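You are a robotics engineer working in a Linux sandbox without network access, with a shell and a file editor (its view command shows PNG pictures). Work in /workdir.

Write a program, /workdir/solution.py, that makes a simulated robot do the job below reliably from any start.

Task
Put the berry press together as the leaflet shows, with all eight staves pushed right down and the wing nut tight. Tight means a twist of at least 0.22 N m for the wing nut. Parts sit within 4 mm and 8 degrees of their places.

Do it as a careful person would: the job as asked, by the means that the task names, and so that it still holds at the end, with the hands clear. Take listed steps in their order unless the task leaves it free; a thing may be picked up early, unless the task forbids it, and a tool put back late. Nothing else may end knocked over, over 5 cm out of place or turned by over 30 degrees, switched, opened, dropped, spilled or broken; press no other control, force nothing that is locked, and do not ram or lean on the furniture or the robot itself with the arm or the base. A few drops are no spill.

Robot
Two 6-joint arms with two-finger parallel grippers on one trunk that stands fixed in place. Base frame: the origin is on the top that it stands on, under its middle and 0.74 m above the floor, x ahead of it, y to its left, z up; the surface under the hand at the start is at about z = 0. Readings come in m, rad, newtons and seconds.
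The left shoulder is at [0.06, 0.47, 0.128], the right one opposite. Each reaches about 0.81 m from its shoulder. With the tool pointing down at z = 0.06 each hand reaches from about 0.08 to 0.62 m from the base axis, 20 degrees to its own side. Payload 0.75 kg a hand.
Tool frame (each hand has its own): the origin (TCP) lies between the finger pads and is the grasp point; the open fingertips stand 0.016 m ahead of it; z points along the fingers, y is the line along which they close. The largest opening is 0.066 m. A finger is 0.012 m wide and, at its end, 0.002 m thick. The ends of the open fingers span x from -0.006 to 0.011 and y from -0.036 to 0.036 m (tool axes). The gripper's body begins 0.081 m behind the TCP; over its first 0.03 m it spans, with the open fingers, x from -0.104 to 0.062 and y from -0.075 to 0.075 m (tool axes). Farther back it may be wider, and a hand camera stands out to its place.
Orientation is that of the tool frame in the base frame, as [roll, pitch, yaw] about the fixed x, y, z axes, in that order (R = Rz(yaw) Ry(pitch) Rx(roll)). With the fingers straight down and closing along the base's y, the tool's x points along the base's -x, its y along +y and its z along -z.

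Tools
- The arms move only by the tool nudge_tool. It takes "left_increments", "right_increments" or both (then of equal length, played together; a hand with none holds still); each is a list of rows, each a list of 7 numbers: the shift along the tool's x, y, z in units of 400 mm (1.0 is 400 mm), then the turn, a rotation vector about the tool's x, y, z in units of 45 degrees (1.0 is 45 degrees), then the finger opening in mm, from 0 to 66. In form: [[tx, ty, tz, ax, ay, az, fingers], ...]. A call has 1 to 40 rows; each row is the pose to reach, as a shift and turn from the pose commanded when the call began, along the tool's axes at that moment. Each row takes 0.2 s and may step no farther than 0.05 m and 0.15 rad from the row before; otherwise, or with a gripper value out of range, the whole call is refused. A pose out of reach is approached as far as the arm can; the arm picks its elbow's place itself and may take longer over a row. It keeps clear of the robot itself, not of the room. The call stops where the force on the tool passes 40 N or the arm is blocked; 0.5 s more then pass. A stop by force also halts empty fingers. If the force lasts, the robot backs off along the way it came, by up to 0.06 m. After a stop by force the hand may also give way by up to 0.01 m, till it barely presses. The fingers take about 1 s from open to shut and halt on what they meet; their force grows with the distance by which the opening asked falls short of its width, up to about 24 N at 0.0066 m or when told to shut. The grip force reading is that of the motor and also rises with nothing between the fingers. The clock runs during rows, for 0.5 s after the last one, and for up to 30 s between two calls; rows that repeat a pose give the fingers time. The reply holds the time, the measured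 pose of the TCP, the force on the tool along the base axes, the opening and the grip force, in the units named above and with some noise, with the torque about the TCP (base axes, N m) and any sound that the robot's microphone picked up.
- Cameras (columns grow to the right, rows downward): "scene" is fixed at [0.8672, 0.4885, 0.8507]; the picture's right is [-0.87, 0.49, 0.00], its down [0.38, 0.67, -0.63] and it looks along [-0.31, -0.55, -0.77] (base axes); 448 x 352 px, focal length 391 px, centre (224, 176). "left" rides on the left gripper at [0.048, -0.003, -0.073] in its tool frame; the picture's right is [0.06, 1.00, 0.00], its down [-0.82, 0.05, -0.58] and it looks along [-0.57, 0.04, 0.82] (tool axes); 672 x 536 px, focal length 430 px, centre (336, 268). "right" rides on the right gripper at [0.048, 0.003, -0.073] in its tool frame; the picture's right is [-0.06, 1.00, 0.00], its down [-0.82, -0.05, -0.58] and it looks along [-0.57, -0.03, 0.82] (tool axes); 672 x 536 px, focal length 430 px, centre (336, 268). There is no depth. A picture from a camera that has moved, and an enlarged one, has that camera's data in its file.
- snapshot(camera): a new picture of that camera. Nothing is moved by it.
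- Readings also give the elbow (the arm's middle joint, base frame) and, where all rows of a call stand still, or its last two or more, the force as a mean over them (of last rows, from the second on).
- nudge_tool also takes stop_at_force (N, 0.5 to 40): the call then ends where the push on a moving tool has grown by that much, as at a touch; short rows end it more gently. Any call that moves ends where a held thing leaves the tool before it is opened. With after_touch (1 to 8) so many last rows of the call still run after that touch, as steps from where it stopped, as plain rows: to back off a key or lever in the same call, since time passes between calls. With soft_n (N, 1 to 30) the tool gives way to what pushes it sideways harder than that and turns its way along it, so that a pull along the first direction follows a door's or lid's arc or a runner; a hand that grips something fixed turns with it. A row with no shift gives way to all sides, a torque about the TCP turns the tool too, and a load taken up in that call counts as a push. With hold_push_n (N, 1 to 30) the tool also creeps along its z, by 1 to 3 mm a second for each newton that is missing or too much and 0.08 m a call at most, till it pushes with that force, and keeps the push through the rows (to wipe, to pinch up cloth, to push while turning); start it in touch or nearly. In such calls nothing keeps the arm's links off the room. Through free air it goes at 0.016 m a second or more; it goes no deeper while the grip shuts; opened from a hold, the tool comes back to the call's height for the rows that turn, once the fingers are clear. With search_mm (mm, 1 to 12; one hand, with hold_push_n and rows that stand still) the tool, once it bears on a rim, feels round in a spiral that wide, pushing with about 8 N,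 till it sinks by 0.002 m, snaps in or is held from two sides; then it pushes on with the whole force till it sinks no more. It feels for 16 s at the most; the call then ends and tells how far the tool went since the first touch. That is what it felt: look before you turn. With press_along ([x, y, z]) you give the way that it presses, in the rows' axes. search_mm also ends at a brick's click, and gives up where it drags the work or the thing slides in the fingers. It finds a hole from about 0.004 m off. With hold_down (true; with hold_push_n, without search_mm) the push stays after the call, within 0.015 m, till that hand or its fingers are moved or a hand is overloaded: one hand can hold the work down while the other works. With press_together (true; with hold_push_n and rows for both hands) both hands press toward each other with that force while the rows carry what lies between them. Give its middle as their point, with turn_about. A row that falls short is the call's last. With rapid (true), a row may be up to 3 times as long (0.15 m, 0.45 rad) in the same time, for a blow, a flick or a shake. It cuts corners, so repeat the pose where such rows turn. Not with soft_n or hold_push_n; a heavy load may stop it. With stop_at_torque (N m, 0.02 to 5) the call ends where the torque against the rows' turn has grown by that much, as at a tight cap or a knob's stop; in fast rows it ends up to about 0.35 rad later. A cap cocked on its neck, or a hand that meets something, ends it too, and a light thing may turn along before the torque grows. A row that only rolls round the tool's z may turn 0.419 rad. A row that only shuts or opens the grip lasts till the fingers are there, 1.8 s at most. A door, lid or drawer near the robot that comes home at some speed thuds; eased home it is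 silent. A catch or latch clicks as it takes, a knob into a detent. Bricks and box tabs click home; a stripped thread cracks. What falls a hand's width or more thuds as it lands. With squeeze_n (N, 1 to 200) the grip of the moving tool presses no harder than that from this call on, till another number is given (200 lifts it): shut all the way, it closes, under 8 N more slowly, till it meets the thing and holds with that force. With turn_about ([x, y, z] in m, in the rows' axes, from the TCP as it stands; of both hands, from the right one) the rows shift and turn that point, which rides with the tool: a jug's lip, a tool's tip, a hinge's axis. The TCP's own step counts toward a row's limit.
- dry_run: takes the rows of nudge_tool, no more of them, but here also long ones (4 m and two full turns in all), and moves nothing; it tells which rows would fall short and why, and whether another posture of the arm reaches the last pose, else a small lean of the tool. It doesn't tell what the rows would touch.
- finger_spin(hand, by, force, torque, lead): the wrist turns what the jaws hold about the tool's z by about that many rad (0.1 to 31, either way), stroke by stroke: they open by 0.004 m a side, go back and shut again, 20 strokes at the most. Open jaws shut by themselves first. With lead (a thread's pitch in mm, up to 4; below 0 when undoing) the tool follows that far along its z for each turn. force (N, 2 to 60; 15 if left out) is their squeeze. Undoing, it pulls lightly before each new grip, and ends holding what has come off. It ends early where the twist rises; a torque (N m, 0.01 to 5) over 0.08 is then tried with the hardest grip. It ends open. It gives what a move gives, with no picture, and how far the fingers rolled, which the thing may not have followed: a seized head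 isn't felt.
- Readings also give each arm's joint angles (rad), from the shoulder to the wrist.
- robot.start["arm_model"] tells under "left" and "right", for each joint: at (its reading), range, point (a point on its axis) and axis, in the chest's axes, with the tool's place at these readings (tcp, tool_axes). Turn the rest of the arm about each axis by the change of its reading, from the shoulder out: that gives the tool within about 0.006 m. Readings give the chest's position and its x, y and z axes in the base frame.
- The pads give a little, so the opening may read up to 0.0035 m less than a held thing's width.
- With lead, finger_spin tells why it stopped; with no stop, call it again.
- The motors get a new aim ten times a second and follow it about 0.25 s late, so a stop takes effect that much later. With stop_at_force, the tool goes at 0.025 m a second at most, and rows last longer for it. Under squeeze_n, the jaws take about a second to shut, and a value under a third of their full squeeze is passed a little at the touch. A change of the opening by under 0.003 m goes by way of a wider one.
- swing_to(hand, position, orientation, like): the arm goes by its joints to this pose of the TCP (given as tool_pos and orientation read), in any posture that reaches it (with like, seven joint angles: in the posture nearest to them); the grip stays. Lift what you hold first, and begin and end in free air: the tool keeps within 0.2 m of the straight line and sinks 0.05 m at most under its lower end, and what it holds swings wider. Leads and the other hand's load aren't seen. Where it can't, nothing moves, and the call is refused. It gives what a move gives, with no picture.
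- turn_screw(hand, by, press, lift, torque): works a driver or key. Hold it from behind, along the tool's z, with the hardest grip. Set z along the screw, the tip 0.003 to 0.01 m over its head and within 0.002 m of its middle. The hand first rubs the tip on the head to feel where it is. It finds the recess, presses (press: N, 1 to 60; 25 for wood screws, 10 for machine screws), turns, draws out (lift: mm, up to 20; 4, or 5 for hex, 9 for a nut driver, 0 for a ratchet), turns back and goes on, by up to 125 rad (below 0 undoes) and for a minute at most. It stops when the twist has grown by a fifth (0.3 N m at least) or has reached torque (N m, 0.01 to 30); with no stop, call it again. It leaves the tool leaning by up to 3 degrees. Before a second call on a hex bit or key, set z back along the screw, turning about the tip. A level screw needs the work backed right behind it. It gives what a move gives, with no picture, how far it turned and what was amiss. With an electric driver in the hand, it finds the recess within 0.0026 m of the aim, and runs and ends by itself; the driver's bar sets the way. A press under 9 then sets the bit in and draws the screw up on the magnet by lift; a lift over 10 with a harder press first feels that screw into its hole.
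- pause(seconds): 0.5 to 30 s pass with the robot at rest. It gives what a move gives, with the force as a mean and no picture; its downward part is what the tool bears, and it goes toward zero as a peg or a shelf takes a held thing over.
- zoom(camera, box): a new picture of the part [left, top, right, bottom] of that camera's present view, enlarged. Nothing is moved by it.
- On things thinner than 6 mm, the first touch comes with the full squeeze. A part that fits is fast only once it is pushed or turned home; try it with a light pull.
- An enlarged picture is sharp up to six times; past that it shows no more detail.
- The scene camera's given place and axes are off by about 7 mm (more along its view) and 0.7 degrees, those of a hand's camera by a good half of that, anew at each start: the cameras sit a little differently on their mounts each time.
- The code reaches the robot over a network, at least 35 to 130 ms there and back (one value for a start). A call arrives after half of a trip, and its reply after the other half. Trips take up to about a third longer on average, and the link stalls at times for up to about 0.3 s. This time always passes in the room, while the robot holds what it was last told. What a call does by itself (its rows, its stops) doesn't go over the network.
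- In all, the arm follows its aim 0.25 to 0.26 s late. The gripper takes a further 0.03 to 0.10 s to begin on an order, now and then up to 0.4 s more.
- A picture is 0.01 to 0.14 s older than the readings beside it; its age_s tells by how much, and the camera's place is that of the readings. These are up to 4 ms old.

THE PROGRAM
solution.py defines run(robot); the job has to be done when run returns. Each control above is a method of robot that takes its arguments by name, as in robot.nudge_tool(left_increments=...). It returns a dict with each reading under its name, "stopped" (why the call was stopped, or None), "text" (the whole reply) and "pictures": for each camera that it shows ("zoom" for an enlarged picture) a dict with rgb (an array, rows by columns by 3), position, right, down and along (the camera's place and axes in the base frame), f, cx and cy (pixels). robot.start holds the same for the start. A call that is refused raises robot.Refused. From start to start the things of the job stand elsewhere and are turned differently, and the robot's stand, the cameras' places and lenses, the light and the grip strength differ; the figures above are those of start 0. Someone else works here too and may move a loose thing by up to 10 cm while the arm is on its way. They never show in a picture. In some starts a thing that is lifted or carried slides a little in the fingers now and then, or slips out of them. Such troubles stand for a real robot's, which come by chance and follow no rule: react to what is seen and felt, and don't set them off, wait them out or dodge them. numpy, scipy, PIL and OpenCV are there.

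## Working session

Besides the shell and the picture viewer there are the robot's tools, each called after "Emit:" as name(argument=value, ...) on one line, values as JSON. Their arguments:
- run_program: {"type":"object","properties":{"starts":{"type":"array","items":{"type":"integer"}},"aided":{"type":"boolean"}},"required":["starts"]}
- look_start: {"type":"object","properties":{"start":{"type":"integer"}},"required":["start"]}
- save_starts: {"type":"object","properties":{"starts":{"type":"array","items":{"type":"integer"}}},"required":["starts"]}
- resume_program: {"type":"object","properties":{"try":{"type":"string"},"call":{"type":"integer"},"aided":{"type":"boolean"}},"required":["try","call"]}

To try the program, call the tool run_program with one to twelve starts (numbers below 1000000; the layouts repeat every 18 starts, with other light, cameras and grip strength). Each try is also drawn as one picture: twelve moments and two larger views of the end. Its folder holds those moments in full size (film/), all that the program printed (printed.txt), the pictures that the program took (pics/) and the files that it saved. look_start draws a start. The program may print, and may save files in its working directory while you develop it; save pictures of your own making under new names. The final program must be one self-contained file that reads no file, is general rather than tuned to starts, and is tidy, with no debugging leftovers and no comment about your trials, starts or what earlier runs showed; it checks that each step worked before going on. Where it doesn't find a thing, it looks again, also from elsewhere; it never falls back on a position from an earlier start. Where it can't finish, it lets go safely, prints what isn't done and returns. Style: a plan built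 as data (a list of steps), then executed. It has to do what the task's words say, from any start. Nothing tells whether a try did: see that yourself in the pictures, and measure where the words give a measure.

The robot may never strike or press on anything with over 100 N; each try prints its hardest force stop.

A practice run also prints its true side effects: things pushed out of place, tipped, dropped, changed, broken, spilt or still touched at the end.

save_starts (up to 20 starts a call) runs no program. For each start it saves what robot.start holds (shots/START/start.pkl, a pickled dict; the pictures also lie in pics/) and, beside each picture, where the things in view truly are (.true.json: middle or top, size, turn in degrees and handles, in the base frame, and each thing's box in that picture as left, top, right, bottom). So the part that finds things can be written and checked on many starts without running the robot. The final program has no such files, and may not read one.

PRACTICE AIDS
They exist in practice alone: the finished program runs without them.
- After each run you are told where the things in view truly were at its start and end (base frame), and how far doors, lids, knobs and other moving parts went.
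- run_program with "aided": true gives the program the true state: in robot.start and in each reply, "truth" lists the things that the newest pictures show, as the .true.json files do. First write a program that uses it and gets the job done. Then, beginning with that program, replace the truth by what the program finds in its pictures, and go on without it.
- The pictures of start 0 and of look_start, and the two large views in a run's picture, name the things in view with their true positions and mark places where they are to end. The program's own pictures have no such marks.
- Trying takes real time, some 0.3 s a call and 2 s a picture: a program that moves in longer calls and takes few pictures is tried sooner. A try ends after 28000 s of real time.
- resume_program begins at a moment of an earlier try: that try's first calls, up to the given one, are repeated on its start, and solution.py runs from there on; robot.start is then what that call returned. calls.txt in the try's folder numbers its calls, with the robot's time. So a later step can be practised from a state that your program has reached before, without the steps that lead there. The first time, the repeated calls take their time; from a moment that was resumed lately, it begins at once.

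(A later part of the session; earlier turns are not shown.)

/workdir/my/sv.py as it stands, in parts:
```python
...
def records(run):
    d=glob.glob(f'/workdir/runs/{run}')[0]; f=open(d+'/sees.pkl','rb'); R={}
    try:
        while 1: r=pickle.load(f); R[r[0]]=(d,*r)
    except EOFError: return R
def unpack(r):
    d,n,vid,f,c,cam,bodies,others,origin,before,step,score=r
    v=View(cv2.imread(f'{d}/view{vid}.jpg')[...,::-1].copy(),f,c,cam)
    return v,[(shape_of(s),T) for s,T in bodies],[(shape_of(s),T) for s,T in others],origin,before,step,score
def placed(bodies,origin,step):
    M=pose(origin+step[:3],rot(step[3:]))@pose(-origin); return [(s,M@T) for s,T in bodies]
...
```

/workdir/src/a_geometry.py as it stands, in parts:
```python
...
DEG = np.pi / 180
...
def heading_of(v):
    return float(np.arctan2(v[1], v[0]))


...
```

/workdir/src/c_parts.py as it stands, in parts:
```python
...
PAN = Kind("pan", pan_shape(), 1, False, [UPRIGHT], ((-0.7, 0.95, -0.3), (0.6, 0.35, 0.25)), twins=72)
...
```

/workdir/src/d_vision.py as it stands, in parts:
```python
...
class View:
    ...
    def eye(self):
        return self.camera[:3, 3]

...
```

Emit:
run_program(starts=[42,29,26,31,32,33,35,25])

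```text
start 42: the program ran to its end; ended at 1052 s after 377 calls; force stops 0; side effects: none; picture: runs/021_start42/film.png
truly, at the start (base frame, m): press pan middle [0.52, -0.047, 0.1], turned -92.0 degrees; stave cage middle [0.476, -0.253, 0.044], turned -18.0 degrees; oak stave middle [0.525, 0.105, 0.02], turned 161.0 degrees; oak stave middle [0.525, 0.167, 0.02], turned 161.0 degrees; oak stave middle [0.525, 0.229, 0.02], turned 161.0 degrees; oak stave middle [0.525, 0.291, 0.02], turned 161.0 degrees; oak stave middle [0.405, 0.105, 0.02], turned 161.0 degrees; oak stave middle [0.405, 0.167, 0.02], turned 161.0 degrees; oak stave middle [0.405, 0.229, 0.02], turned 161.0 degrees; oak stave middle [0.405, 0.291, 0.02], turned 161.0 degrees; drain tube middle [0.611, -0.397, 0.039], turned -86.0 degrees; pressing plate middle [0.465, -0.494, 0.024], turned -29.0 degrees; pressing block middle [0.625, -0.28, 0.022], turned 31.0 degrees; pressing block middle [0.664, -0.035, 0.022], turned -116.0 degrees; thrust collar middle [0.356, -0.018, 0.019], turned -75.0 degrees; wing nut middle [0.62, 0.195, 0.028], turned 90.0 degrees
truly, at the end (base frame, m): press pan middle [0.444, -0.375, 0.1], turned -92.0 degrees; stave cage middle [0.455, -0.374, 0.074], turned -91.0 degrees; oak stave middle [0.492, -0.34, 0.084], turned -136.0 degrees; oak stave middle [0.506, -0.375, 0.084], turned -1.0 degrees; oak stave middle [0.49, -0.41, 0.084], turned -47.0 degrees; oak stave middle [0.419, -0.408, 0.084], turned -136.0 degrees; oak stave middle [0.454, -0.424, 0.084], turned -92.0 degrees; oak stave middle [0.406, -0.373, 0.084], turned 179.0 degrees; oak stave middle [0.421, -0.337, 0.084], turned -47.0 degrees; oak stave middle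 [0.457, -0.324, 0.084], turned -92.0 degrees; pressing plate middle [0.455, -0.375, 0.111], turned -72.0 degrees; pressing block middle [0.541, -0.252, 0.022], turned 41.0 degrees; pressing block middle [0.664, -0.035, 0.022], turned -116.0 degrees; thrust collar middle [0.356, -0.018, 0.019], turned -75.0 degrees; wing nut middle [0.62, 0.195, 0.028], turned 90.0 degrees; berry press leaflet middle [0.208, -0.174, 0.133], turned 91.0 degrees
bring the pan within reach: not right yet
fit the lower block: the pressing block is not where it was
fit the lower block: neither hand can get at the pressing block
fit the lower block: neither hand can get at the pressing block
fit the lower block: neither hand can get at the pressing block
fit the lower block: neither hand can get at the pressing block
fit the lower block: neither hand can get at the pressing block
fit the lower block: neither hand can get at the pressing block
fit the lower block: neither hand can get at the pressing block
GAVE UP at fit the lower block
calls 377 sim 1052 s real 2350 s cpu 620 s

start 29: the program ran to its end; ended at 1320 s after 545 calls; force stops 0; side effects: none; picture: runs/021_start29/film.png
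truly, at the start (base frame, m): press pan middle [0.508, 0.034, 0.1], turned -178.0 degrees; stave cage middle [0.591, -0.428, 0.041], turned 18.0 degrees; oak stave middle [0.575, 0.155, 0.02], turned -1.0 degrees; oak stave middle [0.575, 0.217, 0.02], turned -1.0 degrees; oak stave middle [0.575, 0.279, 0.02], turned -1.0 degrees; oak stave middle [0.575, 0.341, 0.02], turned -1.0 degrees; oak stave middle [0.455, 0.155, 0.02], turned -1.0 degrees; oak stave middle [0.455, 0.217, 0.02], turned -1.0 degrees; oak stave middle [0.455, 0.279, 0.02], turned -1.0 degrees; oak stave middle [0.455, 0.341, 0.02], turned -1.0 degrees; drain tube middle [0.463, -0.425, 0.025], turned 130.0 degrees; pressing plate middle [0.724, -0.2, 0.031], turned -32.0 degrees; pressing block middle [0.366, -0.298, 0.008], turned 82.0 degrees; pressing block middle [0.522, -0.131, 0.022], turned -117.0 degrees; thrust collar middle [0.753, 0.282, 0.005], turned 145.0 degrees; wing nut middle [0.67, 0.245, 0.028], turned 90.0 degrees
truly, at the end (base frame, m): press pan middle [0.474, -0.25, 0.1], turned -171.0 degrees; stave cage middle [0.476, -0.261, 0.074], turned 8.0 degrees; oak stave middle [0.516, -0.292, 0.084], turned -38.0 degrees; oak stave middle [0.482, -0.311, 0.084], turned -82.0 degrees; oak stave middle [0.445, -0.301, 0.084], turned -127.0 degrees; oak stave middle [0.425, -0.267, 0.084], turned -172.0 degrees; oak stave middle [0.435, -0.23, 0.084], turned -37.0 degrees; oak stave middle [0.469, -0.211, 0.084], turned -82.0 degrees; oak stave middle [0.506, -0.221, 0.084], turned 52.0 degrees; oak stave middle [0.525, -0.255, 0.084], turned -172.0 degrees; drain tube middle [0.476, -0.262, 0.069], turned 131.0 degrees; pressing plate middle [0.475, -0.26, 0.111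], turned 68.0 degrees; pressing block middle [0.475, -0.26, 0.136], turned -172.0 degrees; pressing block middle [0.476, -0.261, 0.152], turned 99.0 degrees; thrust collar middle [0.475, -0.26, 0.165], turned 66.0 degrees; wing nut middle [0.475, -0.262, 0.184], turned 164.0 degrees
bring the pan within reach: the pressing block is not where it was
fit the thrust collar: the thrust collar lies otherwise than it seemed
calls 545 sim 1320 s real 2570 s cpu 317 s

start 26: the program ran to its end; ended at 1381 s after 605 calls; force stops 0; side effects: press tube on the floor; picture: runs/021_start26/film.png
truly, at the start (base frame, m): press pan middle [0.475, 0.075, 0.1], turned -73.0 degrees; stave cage middle [0.439, -0.154, 0.044], turned 90.0 degrees; oak stave middle [0.52, 0.206, 0.02], turned -7.0 degrees; oak stave middle [0.52, 0.268, 0.02], turned -7.0 degrees; oak stave middle [0.52, 0.33, 0.02], turned -7.0 degrees; oak stave middle [0.52, 0.392, 0.02], turned -7.0 degrees; oak stave middle [0.4, 0.206, 0.02], turned -7.0 degrees; oak stave middle [0.4, 0.268, 0.02], turned -7.0 degrees; oak stave middle [0.4, 0.33, 0.02], turned -7.0 degrees; oak stave middle [0.4, 0.392, 0.02], turned -7.0 degrees; drain tube middle [0.473, -0.379, 0.025], turned 1.0 degrees; pressing plate middle [0.37, -0.354, 0.031], turned 18.0 degrees; pressing block middle [0.584, -0.343, 0.022], turned 154.0 degrees; pressing block middle [0.651, -0.035, 0.022], turned -166.0 degrees; thrust collar middle [0.598, 0.448, 0.019], turned -70.0 degrees; wing nut middle [0.615, 0.296, 0.028], turned 90.0 degrees
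truly, at the end (base frame, m): press pan middle [0.444, -0.235, 0.1], turned -59.0 degrees; stave cage middle [0.455, -0.228, 0.074], turned 121.0 degrees; oak stave middle [0.497, -0.202, 0.084], turned -149.0 degrees; oak stave middle [0.504, -0.24, 0.084], turned 166.0 degrees; oak stave middle [0.481, -0.271, 0.084], turned 121.0 degrees; oak stave middle [0.443, -0.277, 0.084], turned -104.0 degrees; oak stave middle [0.411, -0.255, 0.084], turned -149.0 degrees; oak stave middle [0.405, -0.216, 0.084], turned 166.0 degrees; oak stave middle [0.428, -0.185, 0.084], turned 121.0 degrees; oak stave middle [0.467, -0.179, 0.084], turned -104.0 degrees; pressing plate middle [0.37, -0.354, 0.031], turned 18.0 degrees; pressing block middle [0.584, -0.343, 0.022], turned 154.0 degrees; pressing block middle [0.408, -0.473, 0.008], turned -75.0 degrees; thrust collar middle [0.598, 0.448, 0.019], turned -70.0 degrees; wing nut middle [0.615, 0.295, 0.028], turned 90.0 degrees
fit stave 1: the stave slipped out of the fingers
fit the drain tube: the drain tube slipped out of the fingers
fit the drain tube: the drain tube is not where it was
fit the drain tube: neither hand can get at the drain tube
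fit the drain tube: the drain tube is not where it was
fit the drain tube: the drain tube is not where it was
fit the drain tube: the drain tube is not where it was
fit the drain tube: the drain tube is not where it was
fit the drain tube: the drain tube is not where it was
GAVE UP at fit the drain tube
calls 605 sim 1380 s real 2556 s cpu 446 s

start 31: the program ran to its end; ended at 1556 s after 606 calls; force stops 0; side effects: none; picture: runs/021_start31/film.png
truly, at the start (base frame, m): press pan middle [0.591, 0.042, 0.1], turned 82.0 degrees; stave cage middle [0.357, -0.301, 0.038], turned -95.0 degrees; oak stave middle [0.566, 0.186, 0.02], turned -176.0 degrees; oak stave middle [0.566, 0.248, 0.02], turned -176.0 degrees; oak stave middle [0.566, 0.31, 0.02], turned -176.0 degrees; oak stave middle [0.565, 0.372, 0.02], turned -176.0 degrees; oak stave middle [0.446, 0.185, 0.02], turned -176.0 degrees; oak stave middle [0.446, 0.247, 0.02], turned -176.0 degrees; oak stave middle [0.446, 0.309, 0.02], turned -176.0 degrees; oak stave middle [0.445, 0.371, 0.02], turned -176.0 degrees; drain tube middle [0.67, -0.217, 0.039], turned 164.0 degrees; pressing plate middle [0.542, -0.401, 0.026], turned -7.0 degrees; pressing block middle [0.65, -0.333, 0.022], turned -105.0 degrees; pressing block middle [0.455, -0.105, 0.022], turned -41.0 degrees; thrust collar middle [0.716, 0.254, 0.019], turned 69.0 degrees; wing nut middle [0.661, 0.276, 0.028], turned 90.0 degrees
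truly, at the end (base frame, m): press pan middle [0.485, -0.254, 0.1], turned 86.0 degrees; stave cage middle [0.47, -0.231, 0.085], turned -119.0 degrees; oak stave middle [0.566, 0.186, 0.02], turned 28.0 degrees; oak stave middle [0.566, 0.248, 0.02], turned 28.0 degrees; oak stave middle [0.565, 0.31, 0.02], turned 28.0 degrees; oak stave middle [0.565, 0.372, 0.02], turned 28.0 degrees; oak stave middle [0.446, 0.185, 0.02], turned 28.0 degrees; oak stave middle [0.446, 0.247, 0.02], turned 28.0 degrees; oak stave middle [0.445, 0.309, 0.02], turned 28.0 degrees; oak stave middle [0.445, 0.371, 0.02], turned 28.0 degrees; drain tube middle [0.67, -0.217, 0.039], turned 164.0 degrees; pressing plate middle [0.542, -0.401, 0.026], turned -7.0 degrees; pressing block middle [0.65, -0.333, 0.022], turned -105.0 degrees; pressing block middle [0.4, -0.432, 0.008], turned -73.0 degrees; thrust collar middle [0.716, 0.254, 0.019], turned 69.0 degrees; wing nut middle [0.661, 0.276, 0.028], turned 90.0 degrees
fit the cage: the press is not where it was
fit the cage: the pan is not to be found
fit the cage: the pan is not to be found
fit the cage: the cage is not to be found
fit the cage: neither hand can get at the cage
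fit the cage: neither hand can get at the cage
fit the cage: neither hand can get at the cage
fit the cage: the cage is not to be found
GAVE UP at fit the cage
calls 606 sim 1555 s real 2875 s cpu 750 s

start 32: the program ran to its end; ended at 1175 s after 491 calls; force stops 0; side effects: none; picture: runs/021_start32/film.png
truly, at the start (base frame, m): press pan middle [0.545, 0.054, 0.1], turned -88.0 degrees; stave cage middle [0.449, -0.166, 0.044], turned 89.0 degrees; oak stave middle [0.533, 0.193, 0.02], turned -178.0 degrees; oak stave middle [0.533, 0.255, 0.02], turned -178.0 degrees; oak stave middle [0.534, 0.317, 0.02], turned -178.0 degrees; oak stave middle [0.535, 0.379, 0.02], turned -178.0 degrees; oak stave middle [0.413, 0.194, 0.02], turned -178.0 degrees; oak stave middle [0.413, 0.256, 0.02], turned -178.0 degrees; oak stave middle [0.414, 0.318, 0.02], turned -178.0 degrees; oak stave middle [0.415, 0.38, 0.02], turned -178.0 degrees; drain tube middle [0.365, -0.038, 0.039], turned -176.0 degrees; pressing plate middle [0.376, -0.387, 0.027], turned 28.0 degrees; pressing block middle [0.562, -0.207, 0.022], turned 111.0 degrees; pressing block middle [0.643, -0.232, 0.022], turned -98.0 degrees; thrust collar middle [0.678, 0.041, 0.019], turned -41.0 degrees; wing nut middle [0.607, 0.279, 0.028], turned -102.0 degrees
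truly, at the end (base frame, m): press pan middle [0.454, -0.236, 0.1], turned -87.0 degrees; stave cage middle [0.465, -0.235, 0.074], turned 92.0 degrees; oak stave middle [0.5, -0.197, 0.084], turned -133.0 degrees; oak stave middle [0.516, -0.232, 0.084], turned -178.0 degrees; oak stave middle [0.503, -0.269, 0.084], turned 136.0 degrees; oak stave middle [0.467, -0.285, 0.084], turned 92.0 degrees; oak stave middle [0.431, -0.272, 0.084], turned -133.0 degrees; oak stave middle [0.415, -0.236, 0.084], turned -178.0 degrees; oak stave middle [0.428, -0.2, 0.084], turned 137.0 degrees; oak stave middle [0.463, -0.184, 0.084], turned -88.0 degrees; drain tube middle [0.466, -0.235, 0.069], turned 167.0 degrees; pressing plate middle [0.465, -0.235, 0.111], turned 151.0 degrees; pressing block middle [0.466, -0.235, 0.136], turned 92.0 degrees; pressing block middle [0.466, -0.234, 0.152], turned -178.0 degrees; thrust collar middle [0.465, -0.235, 0.165], turned -87.0 degrees; wing nut middle [0.465, -0.235, 0.184], turned 167.0 degrees
calls 491 sim 1175 s real 2344 s cpu 274 s

start 33: the program ran to its end; ended at 1203 s after 514 calls; force stops 0; side effects: none; picture: runs/021_start33/film.png
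truly, at the start (base frame, m): press pan middle [0.554, -0.052, 0.1], turned -60.0 degrees; stave cage middle [0.447, -0.26, 0.044], turned 90.0 degrees; oak stave middle [0.527, 0.1, 0.02], turned 179.0 degrees; oak stave middle [0.526, 0.162, 0.02], turned 179.0 degrees; oak stave middle [0.526, 0.224, 0.02], turned 179.0 degrees; oak stave middle [0.526, 0.286, 0.02], turned 179.0 degrees; oak stave middle [0.407, 0.1, 0.02], turned 179.0 degrees; oak stave middle [0.406, 0.162, 0.02], turned 179.0 degrees; oak stave middle [0.406, 0.224, 0.02], turned 179.0 degrees; oak stave middle [0.406, 0.286, 0.02], turned 179.0 degrees; drain tube middle [0.633, -0.33, 0.039], turned 165.0 degrees; pressing plate middle [0.618, -0.42, 0.031], turned -126.0 degrees; pressing block middle [0.587, -0.295, 0.022], turned 90.0 degrees; pressing block middle [0.677, -0.235, 0.022], turned -19.0 degrees; thrust collar middle [0.67, 0.116, 0.019], turned 167.0 degrees; wing nut middle [0.621, 0.19, 0.028], turned 90.0 degrees
truly, at the end (base frame, m): press pan middle [0.432, -0.221, 0.1], turned -57.0 degrees; stave cage middle [0.442, -0.214, 0.074], turned -58.0 degrees; oak stave middle [0.43, -0.263, 0.084], turned -102.0 degrees; oak stave middle [0.399, -0.241, 0.084], turned -148.0 degrees; oak stave middle [0.453, -0.165, 0.084], turned -102.0 degrees; oak stave middle [0.415, -0.171, 0.084], turned 123.0 degrees; oak stave middle [0.484, -0.187, 0.084], turned -147.0 degrees; oak stave middle [0.491, -0.225, 0.084], turned 167.0 degrees; oak stave middle [0.469, -0.257, 0.084], turned 123.0 degrees; pressing plate middle [0.442, -0.214, 0.111], turned -94.0 degrees; pressing block middle [0.442, -0.213, 0.136], turned 123.0 degrees; pressing block middle [0.443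, -0.214, 0.152], turned 32.0 degrees; thrust collar middle [0.443, -0.214, 0.165], turned 140.0 degrees; wing nut middle [0.442, -0.214, 0.184], turned -178.0 degrees
calls 514 sim 1202 s real 2375 s cpu 285 s

start 35: the program ran to its end; ended at 1324 s after 536 calls; force stops 0; side effects: none; picture: runs/021_start35/film.png
truly, at the start (base frame, m): press pan middle [0.636, 0.026, 0.1], turned -2.0 degrees; stave cage middle [0.475, -0.143, 0.044], turned -93.0 degrees; oak stave middle [0.525, 0.155, 0.02], turned -177.0 degrees; oak stave middle [0.525, 0.217, 0.02], turned -177.0 degrees; oak stave middle [0.525, 0.279, 0.02], turned -177.0 degrees; oak stave middle [0.525, 0.341, 0.02], turned -177.0 degrees; oak stave middle [0.405, 0.155, 0.02], turned -177.0 degrees; oak stave middle [0.405, 0.217, 0.02], turned -177.0 degrees; oak stave middle [0.405, 0.279, 0.02], turned -177.0 degrees; oak stave middle [0.405, 0.341, 0.02], turned -177.0 degrees; drain tube middle [0.443, -0.432, 0.025], turned 142.0 degrees; pressing plate middle [0.593, -0.346, 0.031], turned 66.0 degrees; pressing block middle [0.334, -0.288, 0.008], turned 87.0 degrees; pressing block middle [0.644, -0.119, 0.022], turned 59.0 degrees; thrust collar middle [0.459, -0.002, 0.019], turned 63.0 degrees; wing nut middle [0.62, 0.245, 0.028], turned 90.0 degrees
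truly, at the end (base frame, m): press pan middle [0.426, -0.204, 0.1], turned -2.0 degrees; stave cage middle [0.427, -0.192, 0.074], turned -2.0 degrees; oak stave middle [0.391, -0.155, 0.084], turned 134.0 degrees; oak stave middle [0.428, -0.141, 0.084], turned -92.0 degrees; oak stave middle [0.463, -0.157, 0.084], turned -136.0 degrees; oak stave middle [0.478, -0.193, 0.084], turned 179.0 degrees; oak stave middle [0.462, -0.229, 0.084], turned 133.0 degrees; oak stave middle [0.426, -0.243, 0.084], turned -92.0 degrees; oak stave middle [0.39, -0.227, 0.084], turned -137.0 degrees; oak stave middle [0.377, -0.191, 0.084], turned 178.0 degrees; drain tube middle [0.426, -0.192, 0.069], turned 162.0 degrees; pressing plate middle [0.427, -0.192, 0.111], turned 76.0 degrees; pressing block middle [0.426, -0.193, 0.136], turned 179.0 degrees; pressing block middle [0.426, -0.194, 0.152], turned 88.0 degrees; thrust collar middle [0.427, -0.194, 0.165], turned 49.0 degrees; wing nut middle [0.427, -0.193, 0.184], turned -30.0 degrees
fit the wing nut: not right yet
calls 536 sim 1324 s real 2732 s cpu 314 s

start 25: the program ran to its end; ended at 1829 s after 617 calls; force stops 0; side effects: none; picture: runs/021_start25/film.png
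truly, at the start (base frame, m): press pan middle [0.519, 0.066, 0.1], turned 169.0 degrees; stave cage middle [0.438, -0.19, 0.044], turned 178.0 degrees; oak stave middle [0.518, 0.214, 0.02], turned 148.0 degrees; oak stave middle [0.518, 0.276, 0.02], turned 148.0 degrees; oak stave middle [0.519, 0.338, 0.02], turned 148.0 degrees; oak stave middle [0.52, 0.4, 0.02], turned 148.0 degrees; oak stave middle [0.398, 0.215, 0.02], turned 148.0 degrees; oak stave middle [0.398, 0.277, 0.02], turned 148.0 degrees; oak stave middle [0.399, 0.339, 0.02], turned 148.0 degrees; oak stave middle [0.4, 0.401, 0.02], turned 148.0 degrees; drain tube middle [0.308, -0.189, 0.025], turned -1.0 degrees; pressing plate middle [0.508, -0.379, 0.025], turned 105.0 degrees; pressing block middle [0.635, -0.245, 0.022], turned 125.0 degrees; pressing block middle [0.574, -0.163, 0.022], turned 169.0 degrees; thrust collar middle [0.655, -0.001, 0.019], turned 43.0 degrees; wing nut middle [0.614, 0.303, 0.028], turned 89.0 degrees
truly, at the end (base frame, m): press pan middle [0.456, -0.242, 0.1], turned -179.0 degrees; stave cage middle [0.456, -0.253, 0.074], turned -178.0 degrees; oak stave middle [0.493, -0.287, 0.084], turned 137.0 degrees; oak stave middle [0.457, -0.303, 0.084], turned 92.0 degrees; oak stave middle [0.42, -0.289, 0.084], turned -133.0 degrees; oak stave middle [0.405, -0.255, 0.084], turned -178.0 degrees; oak stave middle [0.454, -0.202, 0.084], turned 92.0 degrees; oak stave middle [0.49, -0.217, 0.084], turned -133.0 degrees; oak stave middle [0.506, -0.252, 0.084], turned -178.0 degrees; pressing plate middle [0.456, -0.252, 0.111], turned -136.0 degrees; pressing block middle [0.456, -0.253, 0.152], turned -90.0 degrees; pressing block middle [0.456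, -0.254, 0.136], turned -1.0 degrees; thrust collar middle [0.455, -0.253, 0.165], turned -49.0 degrees; wing nut middle [0.456, -0.253, 0.184], turned 166.0 degrees; berry press leaflet middle [0.189, 0.111, 0.133], turned 89.0 degrees
fit the wing nut: the wing nut cannot be taken the right way
fit the wing nut: the wing nut cannot be taken the right way
calls 617 sim 1829 s real 3685 s cpu 736 s
```

```bash
cd /workdir; cat my/lg.sh; W=140 my/lg.sh 021_start31 2 'zzzz' | head -90
```

```text
#!/bin/bash
# lg.sh RUN FROMSTEP [grep -v pattern]
awk "/==== step $2 /{p=1} p" /workdir/runs/$1/log.txt | grep -v "took\|n0 \|${3:-ZZZ}" | sed 's/ dq \[[^]]*\]//; s/ sd \[[^]]*\]//; s/  */ /g; s/^\[[0-9]* [0-9]*\]//; s/\[ /[/g; s/ \]/]/g' | cut -c1-${W:-170}
 ==== step 2 fit the cage
 is_seated cage
 search 
 search 
 pick right cage 
 r 17 rows at [264. -250. 121.] err [2. 0.1 -1.4] 0.3° w36.1
 see#60 r>cage 0.76 n353 [-0.3 -0.2 -0.3] [-0.1 -0.2 0.]
 r 9 rows at [261. -251. 68.] err [0.2 -0.5 1.] 0.2° w36.1
 shut_on right cage 
 r 5 rows at [260. -249. 112.] err [-1.1 1.4 -0.6] 0.2° w18.1
 r 28 rows at [427. -243. 260.] err [0.7 1.4 -5.1] 0.8° w18.1
 r 9 rows at [424. -243. 143.] err [-2.6 1.7 1.1] 0.4° w18.1
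 line_up cage 
 see#61 r>cage 0.75 n195 [0.1 -0.2 0.7] [0.2 -0.1 -0.2]
 see#62 r>cage 0.75 n195 [0.1 -0.2 0.7] [0.2 -0.1 -0.2]
 see#63 r>pan 0.35 n218 [-0.1 -0.6 -0.] [-0. -0.1 0.1]
 see#64 r>pan 0.35 n218 [-0.1 -0.7 -0.1] [-0.1 -0.1 0.3]
 see#65 r>pan 0.31 n219 [2.8 1.6 -0.] [0.1 0. 6.5]
 see#66 r>pan 0.35 n218 [-0.1 -0.6 -0.] [-0. -0.1 0.1]
 PEERED False
 PRINT fit the cage: the press is not where it was
 recover
 see#67 s>stave 0.78 n178 [-0.7 0.9 -1.1] [-0.9 0.4 0.1]
 see#68 s>stave 0.78 n181 [1. -1.4 1.9] [0.8 0. 0.1]
 see#69 s>stave 0.81 n186 [-0.4 0.2 -0.5] [-1.2 0.3 0.2]
 see#70 s>stave 0.73 n181 [0.3 -0.7 0.5] [0.1 0.3 0.1]
 see#71 s>stave 0.76 n192 [1.4 -2.2 2.8] [1.1 0.2 0.]
 see#72 s>stave 0.76 n194 [-0.6 0.4 -1.] [-1.1 0.5 0.2]
 see#73 s>stave 0.74 n183 [-0.8 1. -1.3] [-0.8 0.2 0.1]
 see#74 s>stave 0.72 n187 [-0.2 0.2 -0.2] [0. 0.2 0.1]
 see#75 s>tube 0.76 n140 [1.7 -1.1 1.4] [0.2 -0.8 -0.]
 see#76 s>plate 0.76 n370 [0.6 -0.5 1.] [-0.2 0. -0.1]
 see#77 s>block 0.88 n251 [-1.2 0.6 -2.5] [-0.6 0.1 0.2]
 see#78 s>block 0.90 n219 [-2. 0.9 -3.3] [0. 0. -0.1]
 see#79 s>collar 0.84 n108 [-0.3 0.5 -0.7] [0.1 -0.5 -0.1]
 see#80 s>nut 0.80 n165 [-0.4 0.7 -1.] [-0.2 -0.1 0.1]
 put_down right 
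 r 12 rows at [443. -186. 125.] err [7.6 -7.2 15.2] 1.9° w17.8
 see#82 r>cage 0.47 n230 [0.3 0. -0.5] [-0.6 0.5 -0.]
 see#83 r>cage 0.75 n226 [-0.8 -1.7 1.6] [-2.8 1.1 -0.2]
 r 6 rows at [444. -182. 101.] err [8.2 -3.2 21.7] 3.6° w13.6
 let_go right 
 r 6 rows at [434. -184. 127.] err [-0.4 -2.6 -7.5] 2.9° w33.1
 see#85 r>stave 0.68 n102 [0.4 0.2 -0.4] [0.1 -0. -0.1]
 see#86 r>cage 0.21 n320 [0.5 -1.4 -1.2] [0.5 1.5 -1.9]
 search 
 r 19 rows at [294. -495. 267.] err [-15.9 5.1 -11.3] 3.0° w32.4
 inspect right 
 r 16 rows at [452. -258. 212.] err [-7.4 4.2 -5.7] 1.7° w32.4
 see#87 r>plate 0.75 n395 [-0.1 0.6 -0.9] [-0.1 0.2 0.1]
 see#88 r>block 0.00 n13 [0. 0. -0.] [0. -0. -0.]
 see#89 r>tube 0.80 n127 [0.7 -0.6 0.3] [0.2 0.1 -0.]
 inspect right 
 r 10 rows at [466. -206. 199.] err [-3.1 -1.2 -11.3] 0.7° w32.4
 see#91 r>block 0.89 n176 [0.5 0.2 -1.] [-0.1 -0.1 0.3]
 inspect right 
 r 11 rows at [448. -328. 211.] err [-5.7 -1.3 -6.8] 1.1° w32.4
 see#93 r>block 0.93 n267 [-0.4 -0.4 -1.4] [-0. -0.1 0.1]
 see#94 r>plate 0.59 n59 [-0.6 -0.1 -0.] [0. 0. -0.]
 see#95 r>block 0.92 n140 [0.3 0.2 -1.2] [-0.1 -0. 0.]
 r 15 rows at [301. -501. 276.] err [-8.8 -1.5 -2.2] 1.5° w32.4
 inspect left 
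 l 15 rows at [446. 316. 216.] err [0.1 1.4 -1.7] 0.5° w66.0
 see#96 l>stave 0.85 n192 [-0.7 -0.5 -0.9] [-0.1 -0. 0.]
 see#97 l>stave 0.63 n252 [-0.6 0.2 1.3] [0.1 0. -0.1]
 see#98 l>stave 0.82 n246 [0. -0.1 -0.7] [0.1 0. 0.2]
 inspect left 
 l 12 rows at [522. 341. 176.] err [-0.6 -0.7 -1.3] 0.3° w66.0
 see#99 l>stave 0.89 n122 [2.4 -0.9 0.5] [-0.1 -0.2 0.2]
 see#100 l>stave 0.65 n190 [1. -0.4 -0.9] [0.2 0. 0.1]
 see#101 l>stave 0.79 n256 [-0.6 0.2 0.7] [-0.3 -0. 0.1]
 l 15 rows at [310. 500. 279.] err [-0. -0.1 1.1] 0.6° w66.0
 inspect right 
 r 16 rows at [480. -288. 215.] err [-5.3 4.1 -2.6] 0.9° w32.4
 see#102 r>plate 0.73 n361 [-0.4 0.2 0.4] [-0. 0.1 0.]
 see#103 r>block 0.86 n41 [0.2 -0.1 -0.2] [-0. -0.1 0.]
 see#104 r>tube 0.82 n138 [0.2 -0.3 -0.1] [0.1 0.1 -0.5]
 inspect right 
 r 12 rows at [562. -326. 179.] err [3.6 -1.6 -17.8] 2.3° w32.4
 see#105 r>block 0.80 n265 [1.2 0.7 -0.6] [0. -0.2 -0.]
 see#106 r>tube 0.00 n25 [0.5 0.1 0.1] [0. -0.1 -0.1]
 r 17 rows at [307. -500. 282.] err [-3.6 0.1 3.8] 1.3° w32.4
 inspect left 
 l 20 rows at [383. 110. 175.] err [-0.5 -0.7 -1.7] 0.4° w66.0
 see#107 l>tube 0.67 n78 [5. 5.2 -2.9] [0.5 -0.1 0.4]
 see#108 l>block 0.77 n100 [1.4 -1.4 -2.6] [0.5 -0.1 -0.]
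 see#109 l>plate 0.45 n108 [1.2 -0.8 -1.6] [0.3 -0. 0.]
 inspect left 
 l 11 rows at [475. 152. 203.] err [0.4 0.9 1.4] 0.4° w66.0
 see#110 l>tube 0.00 n18 [-0. -0. 0.] [-0. 0. -0.]
```

```bash
cd /workdir; W=140 my/lg.sh 021_start31 1 'zzzz' | head -48 | grep -n "pan\|tow\|put_down"; cd my; python3 sv.py 021_start31 63 59 f; cat ../src/d_vision.py | sed -n 1,237p
```

```text
1: ==== step 1 bring the pan within reach
13: put_down right 
31: put_down right 
40: tow right 
44: see#58 r>pan 0.60 n317 [1.1 -1.3 2.1] [-0.3 0.3 -0.1]


# ---------------------------------------------------------------- fitting shapes to pictures

BINS = 12
EDGE_CONTRAST = 0.016


class View:
    """A picture, its camera's pose (x right, y down, z along) and maps of its edges."""

    def __init__(self, rgb, f, centre, camera, mask=None):
        self.rgb, self.f, self.centre, self.camera = rgb, f, np.asarray(centre, float), camera
        self.height, self.width = rgb.shape[:2]
        self.mask = np.zeros(rgb.shape[:2], bool) if mask is None else mask
        self.slopes, self.maps = None, {}

    @staticmethod
    def of(picture):
        axes = np.c_[picture["right"], picture["down"], picture["along"]]
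        camera = pose(picture["position"], Rotation.from_matrix(axes).as_matrix())
        return View(np.asarray(picture["rgb"]), picture["f"], [picture["cx"] - 0.5, picture["cy"] - 0.5], camera)

    def part(self, pixels, border, shrink=1):
        """The part of the picture round some pixels, or None if there is next to nothing of it."""
        size = [self.width, self.height]
        low = np.clip(np.floor(pixels.min(0) - border), 0, size).astype(int)
        count = (np.clip(np.ceil(pixels.max(0) + border), 0, size).astype(int) - low) // shrink
        if count.min() < 12:
            return None
        window = np.s_[low[1]:low[1] + count[1] * shrink, low[0]:low[0] + count[0] * shrink]
        rgb = cv2.resize(self.rgb[window], count.tolist(), interpolation=cv2.INTER_AREA)
        mask = self.mask[window].reshape(count[1], shrink, count[0], shrink).any((1, 3))
        return View(rgb, self.f / shrink, (self.centre - low + 0.5) / shrink - 0.5, self.camera, mask)

    @property
    def eye(self):
        return self.camera[:3, 3]

    def project(self, points):
        local = (np.asarray(points) - self.eye) @ self.camera[:3, :3]
        return self.centre + self.f * local[..., :2] / np.maximum(local[..., 2:], 5e-3)

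    def on_level(self, pixels, z):
        xy = (np.asarray(pixels, float) - self.centre) / self.f
        rays = np.concatenate([xy, np.ones(xy.shape[:-1] + (1,))], -1) @ self.camera[:3, :3].T
        return self.eye + rays * (z - self.eye[2]) / np.minimum(rays[..., 2:], -1e-3)

    def shows(self, pixels, border=3):
        u, v = np.round(pixels).astype(int).T
        inside = (u >= border) & (v >= border) & (u < self.width - border) & (v < self.height - border)
        return inside & ~self.mask[np.clip(v, 0, self.height - 1), np.clip(u, 0, self.width - 1)]

    def pixel_rates(self, points):
        """How the pixels of points change as the points move: n x 2 x 3."""
        axes = self.camera[:3, :3]
        local = (points - self.eye) @ axes
        z = local[:, 2, None, None]
        return self.f / z * (axes.T[:2] - local[:, :2, None] / z * axes.T[2])

    def gradients(self):
        """Each colour's slopes along the rows and columns, as shares of its brightness nearby."""
        if self.slopes is None:
            colour = cv2.GaussianBlur(self.rgb.astype(np.float32), (0, 0), 0.9)
            gain = 0.125 / (cv2.blur(colour, (21, 21)) + 30) * ~self.mask[..., None]
            self.slopes = cv2.Sobel(colour, cv2.CV_32F, 1, 0) * gain, cv2.Sobel(colour, cv2.CV_32F, 0, 1) * gain
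        return self.slopes

    def edge_maps(self, blur):
        """For each direction, how much each pixel lies near an edge of that direction (0 to 255)."""
        if 0 not in self.maps:
            gx, gy = self.gradients()
            xx, yy, xy = (np.einsum("ijk,ijk->ij", a, b) / 3 for a, b in ((gx, gx), (gy, gy), (gx, gy)))
            size = np.sqrt(xx + yy)
            across = 0.5 * np.arctan2(2 * xy, xx - yy)
            v, u = np.indices(size.shape, np.float32)
            du, dv = np.cos(across), np.sin(across)
            beside = [cv2.remap(size, u + s * du, v + s * dv, cv2.INTER_LINEAR) for s in (-1, 1)]
            ridge = size >= np.maximum(*beside)
            strength = 255 * size[ridge] ** 2 / (size[ridge] ** 2 + EDGE_CONTRAST ** 2)
            off = wrap(across[ridge] - np.arange(BINS)[:, None] * np.pi / BINS, np.pi)
            self.maps[0] = np.zeros((BINS, *size.shape), np.uint8)
            self.maps[0][:, ridge] = strength * np.exp(-0.5 * (off / 0.22) ** 2)
        if blur not in self.maps:
            disc = cv2.getStructuringElement(cv2.MORPH_ELLIPSE, (2 * (blur // 2) + 1,) * 2)
            self.maps[blur] = np.array([cv2.GaussianBlur(cv2.dilate(m, disc), (0, 0), 0.5 + 0.4 * blur)
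                                        for m in self.maps[0]])
        return self.maps[blur]

    def edges_across(self, pixels, normals, reach):
        """Along each normal, the offset and strength of the edge that best continues it."""
        steps = np.arange(-reach - 1, reach + 1.01, 0.5, dtype=np.float32)
        u, v = (pixels[:, :, None] + normals[:, :, None] * steps).astype(np.float32).transpose(1, 0, 2)
        gx, gy = (cv2.remap(g, u, v, cv2.INTER_LINEAR) for g in self.gradients())
        nx, ny = normals[:, 0, None, None], normals[:, 1, None, None]
        size = np.sqrt(((gx * nx + gy * ny) ** 2).mean(2))
        slant = np.sqrt(((gx * ny - gy * nx) ** 2).mean(2))
        left, mid, right = size[:, :-2], size[:, 1:-1], size[:, 2:]
        peak = (mid >= left) & (mid > right) & (slant[:, 1:-1] < 0.6 * mid)
        strength = peak * mid ** 2 / (mid ** 2 + EDGE_CONTRAST ** 2)
        best = np.argmax(strength * np.exp(-0.5 * (steps[1:-1] / (0.6 * reach)) ** 2), 1)
        rows = np.arange(len(best))
        a, b, c = left[rows, best], mid[rows, best], right[rows, best]
        fine = np.clip(0.5 * (a - c) / np.minimum(a - 2 * b + c, -1e-9), -1, 1)
        return steps[1:-1][best] + 0.5 * fine, strength[rows, best]


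def unhidden(points, eye, others):
    """Which points none of the other bodies [(shape, pose)] hides from the eye."""
    keep = np.ones(len(points), bool)
    rays = unit(points - eye)
    for shape, T in others:
        middle = apply(T, shape.middle) - eye
        near = keep & (middle @ middle - (rays @ middle) ** 2 < shape.radius ** 2)
        if near.any():
            back = inv(T)
            keep[near] = ~shape.hides(apply(back, points[near]), apply(back, eye))
    return keep


def visible_edges(view, shape, T, others=(), most=700, clipped=True):
    """Edge points of a shape at T that the view shows, a few pixels apart: positions, pixels, normals and rates."""
    chosen = np.flatnonzero(shape.facing(apply(inv(T), view.eye)))
    chosen = chosen[(apply(T, shape.points[chosen]) - view.eye) @ view.camera[:3, 2] > 0.02]
    points = apply(T, shape.points[chosen])
    rates = view.pixel_rates(points)
    along = np.einsum("nij,nj->ni", rates, shape.strides[chosen] @ T[:3, :3].T)
    shares = np.minimum(1, np.linalg.norm(along, axis=1) / 2.2)
    if clipped:
        shares *= view.shows(view.project(points))
    keep = shape.lots[chosen] < shares * min(1, most / (shares.sum() + 1))
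    keep[keep] = unhidden(points[keep], view.eye, [(shape, T), *others])
    return points[keep], view.project(points[keep]), unit(along[keep, ::-1] * [-1, 1]), rates[keep]


def direction_bins(normals):
    return np.round(np.arctan2(normals[:, 1], normals[:, 0]) / np.pi * BINS).astype(int) % BINS


def gather(view, bodies, step, origin, others):
    """Visible edge points of bodies that make a step about origin: pixels, normals and rates by the step."""
    motion = pose(origin + step[:3], rot(step[3:])) @ pose(-origin)
    placed = [(shape, motion @ T) for shape, T in bodies]
    found = [visible_edges(view, shape, T, [*others, *placed[:k], *placed[k + 1:]])
             for k, (shape, T) in enumerate(placed)]
    points, pixels, normals, rates = (np.concatenate(part) for part in zip(*found))
    return pixels, normals, np.concatenate([rates, np.cross((points - origin - step[:3])[:, None], rates)], 2)


def search(view, pixels, normals, rates, count=2500):
    """A random search, from coarse to fine, for steps that lay edge points on the picture's edges.

    The rates are by a step of unit spread, and so are the steps that it returns.
    """
    random = np.random.default_rng(1)
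    keep = random.permutation(len(pixels))[:260]
    pixels, bins, rates = pixels[keep].astype(np.float32) + 0.5, direction_bins(normals[keep]), rates[keep]
    stiffness = np.einsum("nia,nib->ab", rates, rates) / len(rates)
    flat = rates.reshape(-1, 6).T.astype(np.float32)

    def merit(tries, blur):
        u, v = (pixels + (tries.astype(np.float32) @ flat).reshape(len(tries), -1, 2)).transpose(2, 0, 1)
        u, v = np.clip(u, 0, view.width - 1).astype(np.int32), np.clip(v, 0, view.height - 1).astype(np.int32)
        return view.edge_maps(blur)[bins, v, u].mean(1) / (255 if blur > 1 else 128) - 0.004 * (tries ** 2).sum(1)

    def distinct(tries, merits, apart, most):
        kept = []
        for k in np.argsort(-merits)[:300]:
            gaps = tries[kept] - tries[k]
            if np.all(np.einsum("na,ab,nb->n", gaps, stiffness, gaps) > apart ** 2):
                kept.append(k)
                if len(kept) == most:
                    break
        return tries[kept]

    width = np.sqrt(np.trace(stiffness))
    blurs = [b for b in (12, 6, 3, 1) if b <= max(3, width / 2)]
    tries = np.vstack([np.zeros(6), random.normal(size=(int(min(count, 60 * width ** 1.5)), 6))])
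    for blur, most in zip(blurs, (24, 16, 10, 6)[-len(blurs):]):
        jitter = np.linalg.cholesky(np.linalg.inv(np.eye(6) * 2 + stiffness / (0.6 * blur + 0.5) ** 2))
        tries = distinct(tries, merit(tries, blur), blur, most)
        for scale in (1.5, 1.0, 0.6):
            more = tries[:, None] + random.normal(size=(len(tries), 50, 6)) @ jitter.T * scale
            more[:, 0] = tries
            merits = merit(more.reshape(-1, 6), blur).reshape(len(tries), -1)
            tries = more[np.arange(len(tries)), merits.argmax(1)]
    return distinct(tries, merit(tries, 1), 1.5, 3 if width > 4 else 1)


@dataclass
class Fit:
    step: np.ndarray          # what the bodies have to move by
    spread: np.ndarray        # the covariance of that step
    score: float = 0.0        # how well their edges then lie on the picture's, from 0 to 1
    count: int = 0            # how many edge points are in view
    before: np.ndarray = None  # the covariance within which it was sought


def score_of(normals, strengths, gaps):
    """The share of edge points that lie on edges of the picture, with the worst direction counting half."""
    hits = strengths * np.exp(-0.5 * (gaps / 1.2) ** 2)
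    every = normals.T @ normals + 2 * np.eye(2)
    matched = normals.T @ (normals * hits[:, None]) + 2 * hits.mean() * np.eye(2)
    return float(hits.mean() + np.linalg.eigvals(np.linalg.solve(every, matched)).real.min()) / 2


def polish(view, bodies, origin, spread, step, others):
    """Least squares on the distances between the bodies' edges and the picture's."""
    prior = np.linalg.inv(spread)
    for reach in (4, 3, 2, 2):
        pixels, normals, rates = gather(view, bodies, step, origin, others)
        if len(pixels) < 12:
            return Fit(step, spread)
        gaps, strengths = view.edges_across(pixels, normals, reach)
        rows = np.einsum("ni,nia->na", normals, rates)
        change = np.zeros(6)
        for _ in range(4):
            left = gaps - rows @ change
            weights = strengths / (1 + (left / (0.35 * reach)) ** 2) ** 2 * min(0.5, 60 / len(gaps))
            information = rows.T @ (rows * weights[:, None])
            change = np.linalg.solve(information + prior, rows.T @ (weights * gaps) - prior @ step)
        step = np.concatenate([step[:3] + change[:3], rotvec(rot(change[3:]) @ rot(step[3:]))])
    return Fit(step, np.linalg.inv(information + prior), score_of(normals, strengths, left), len(gaps))


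def fit(view, bodies, origin, spread, others=(), guess=np.zeros(6)):
    """Moves bodies [(shape, pose)] as one, within the spread of a step about origin, to match the view."""
    root = np.linalg.cholesky(spread)
    pixels, normals, rates = gather(view, bodies, guess, origin, others)
    if len(pixels) < 12:
        return Fit(np.zeros(6), spread)
    rates = rates @ root
    near = view.part(pixels, 25 + 3 * np.sqrt((rates ** 2).sum(2).max()))
    steps = guess + search(near, pixels + near.centre - view.centre, normals, rates) @ root.T
    fits = [polish(near, bodies, origin, spread, step, others) for step in steps]
    most = max(f.count for f in fits) + 1
    return max(fits, key=lambda f: f.score * (f.count / most) ** 0.3 - 0.003 * f.step @ np.linalg.solve(spread, f.step))
```

View /workdir/my/a.png

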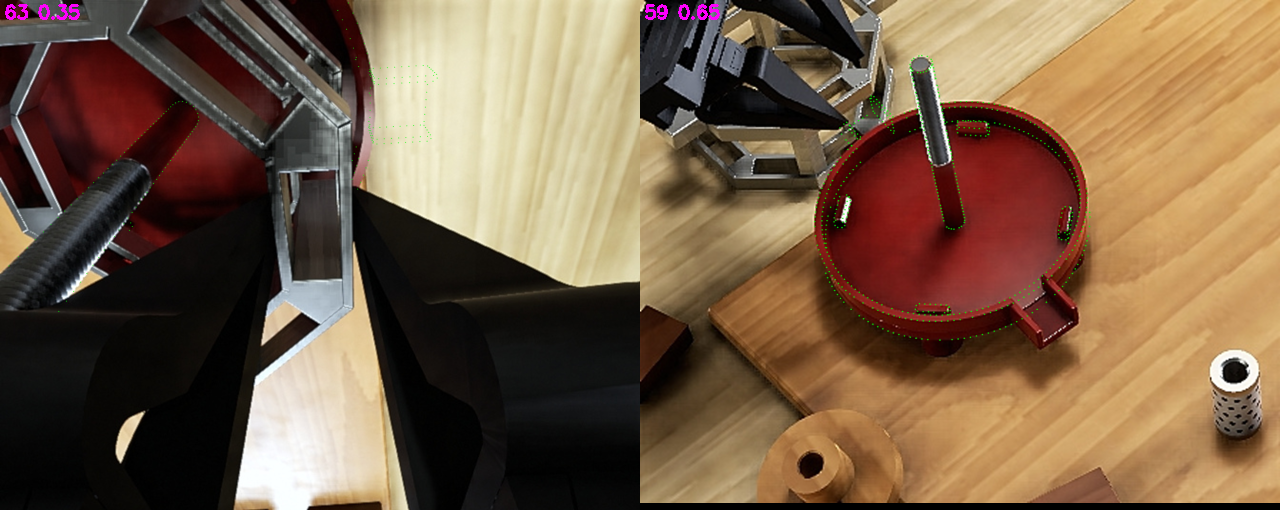

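```bash
cd /workdir; W=140 my/lg.sh 021_start31 1 'zzzz' | sed -n 40,62p; cd my; python3 - <<'EOF'
from sv import *
R=records('021_start31')
for n in (2,58,59,63):
    v,b,o,origin,before,step,score=unpack(R[n]); T=placed(b,origin,step)[0][1]; print(n,b[0][0] is PAN.shape,T[:3,3].round(3),heading_of(T[:3,0])/DEG, v.eye.round(3), v.camera[:3,:3].round(2).T)
EOF
```

```text
 tow right 
 r 21 rows at [548. 20. 161.] err [-0.5 -1. -0.4] 0.2° w44.9
 see#56 r>stave 0.85 n169 [1.4 0.5 1.6] [0.5 0.1 -0.3]
 see#57 r>nut 0.70 n152 [0.1 0.9 -0.8] [-0. -0.1 -0.2]
 see#58 r>pan 0.60 n317 [1.1 -1.3 2.1] [-0.3 0.3 -0.1]
 r 9 rows at [583. 45. 126.] err [-0.5 -0.2 1.6] 0.1° w44.9
 r 43 rows at [468. -232. 127.] err [-8.2 21.5 2.2] 2.4° w11.0
 r 4 rows at [466. -236. 127.] err [-16.5 34.9 2.2] 4.4° w11.0
 r 4 rows at [476. -252. 127.] err [-14.9 32.6 2.] 4.5° w11.0
 r 7 rows at [440. -285. 176.] err [0.6 -0.7 -0.8] 0.6° w45.2
 search 
 see#59 s>pan 0.65 n613 [1.3 -0.8 1.9] [-0.1 -0.1 -0.2]
 ==== step 2 fit the cage
 is_seated cage
 search 
 search 
 pick right cage 
 r 17 rows at [264. -250. 121.] err [2. 0.1 -1.4] 0.3° w36.1
 see#60 r>cage 0.76 n353 [-0.3 -0.2 -0.3] [-0.1 -0.2 0.]
 r 9 rows at [261. -251. 68.] err [0.2 -0.5 1.] 0.2° w36.1
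 shut_on right cage 
 r 5 rows at [260. -249. 112.] err [-1.1 1.4 -0.6] 0.2° w18.1
 r 28 rows at [427. -243. 260.] err [0.7 1.4 -5.1] 0.8° w18.1
2 True [0.577 0.063 0.011] 81.44240276189333 [ 1.202 -0.655  1.144] [[ 0.72  0.7   0.  ]
 [ 0.52 -0.53 -0.67]
 [-0.47  0.48 -0.74]]
58 True [0.585 0.046 0.016] 81.88721159194023 [ 0.472 -0.03   0.171] [[-0.57  0.82  0.04]
 [ 0.13  0.04  0.99]
 [ 0.81  0.57 -0.13]]
59 True [ 0.477 -0.251  0.014] -94.15350463075504 [ 1.204 -0.662  1.158] [[ 0.71  0.7   0.  ]
 [ 0.52 -0.53 -0.67]
 [-0.47  0.48 -0.75]]
63 True [ 0.476 -0.251  0.014] -94.09169838674353 [ 0.415 -0.295  0.215] [[-0.99  0.13  0.  ]
 [ 0.11  0.81  0.58]
 [ 0.07  0.58 -0.81]]
```

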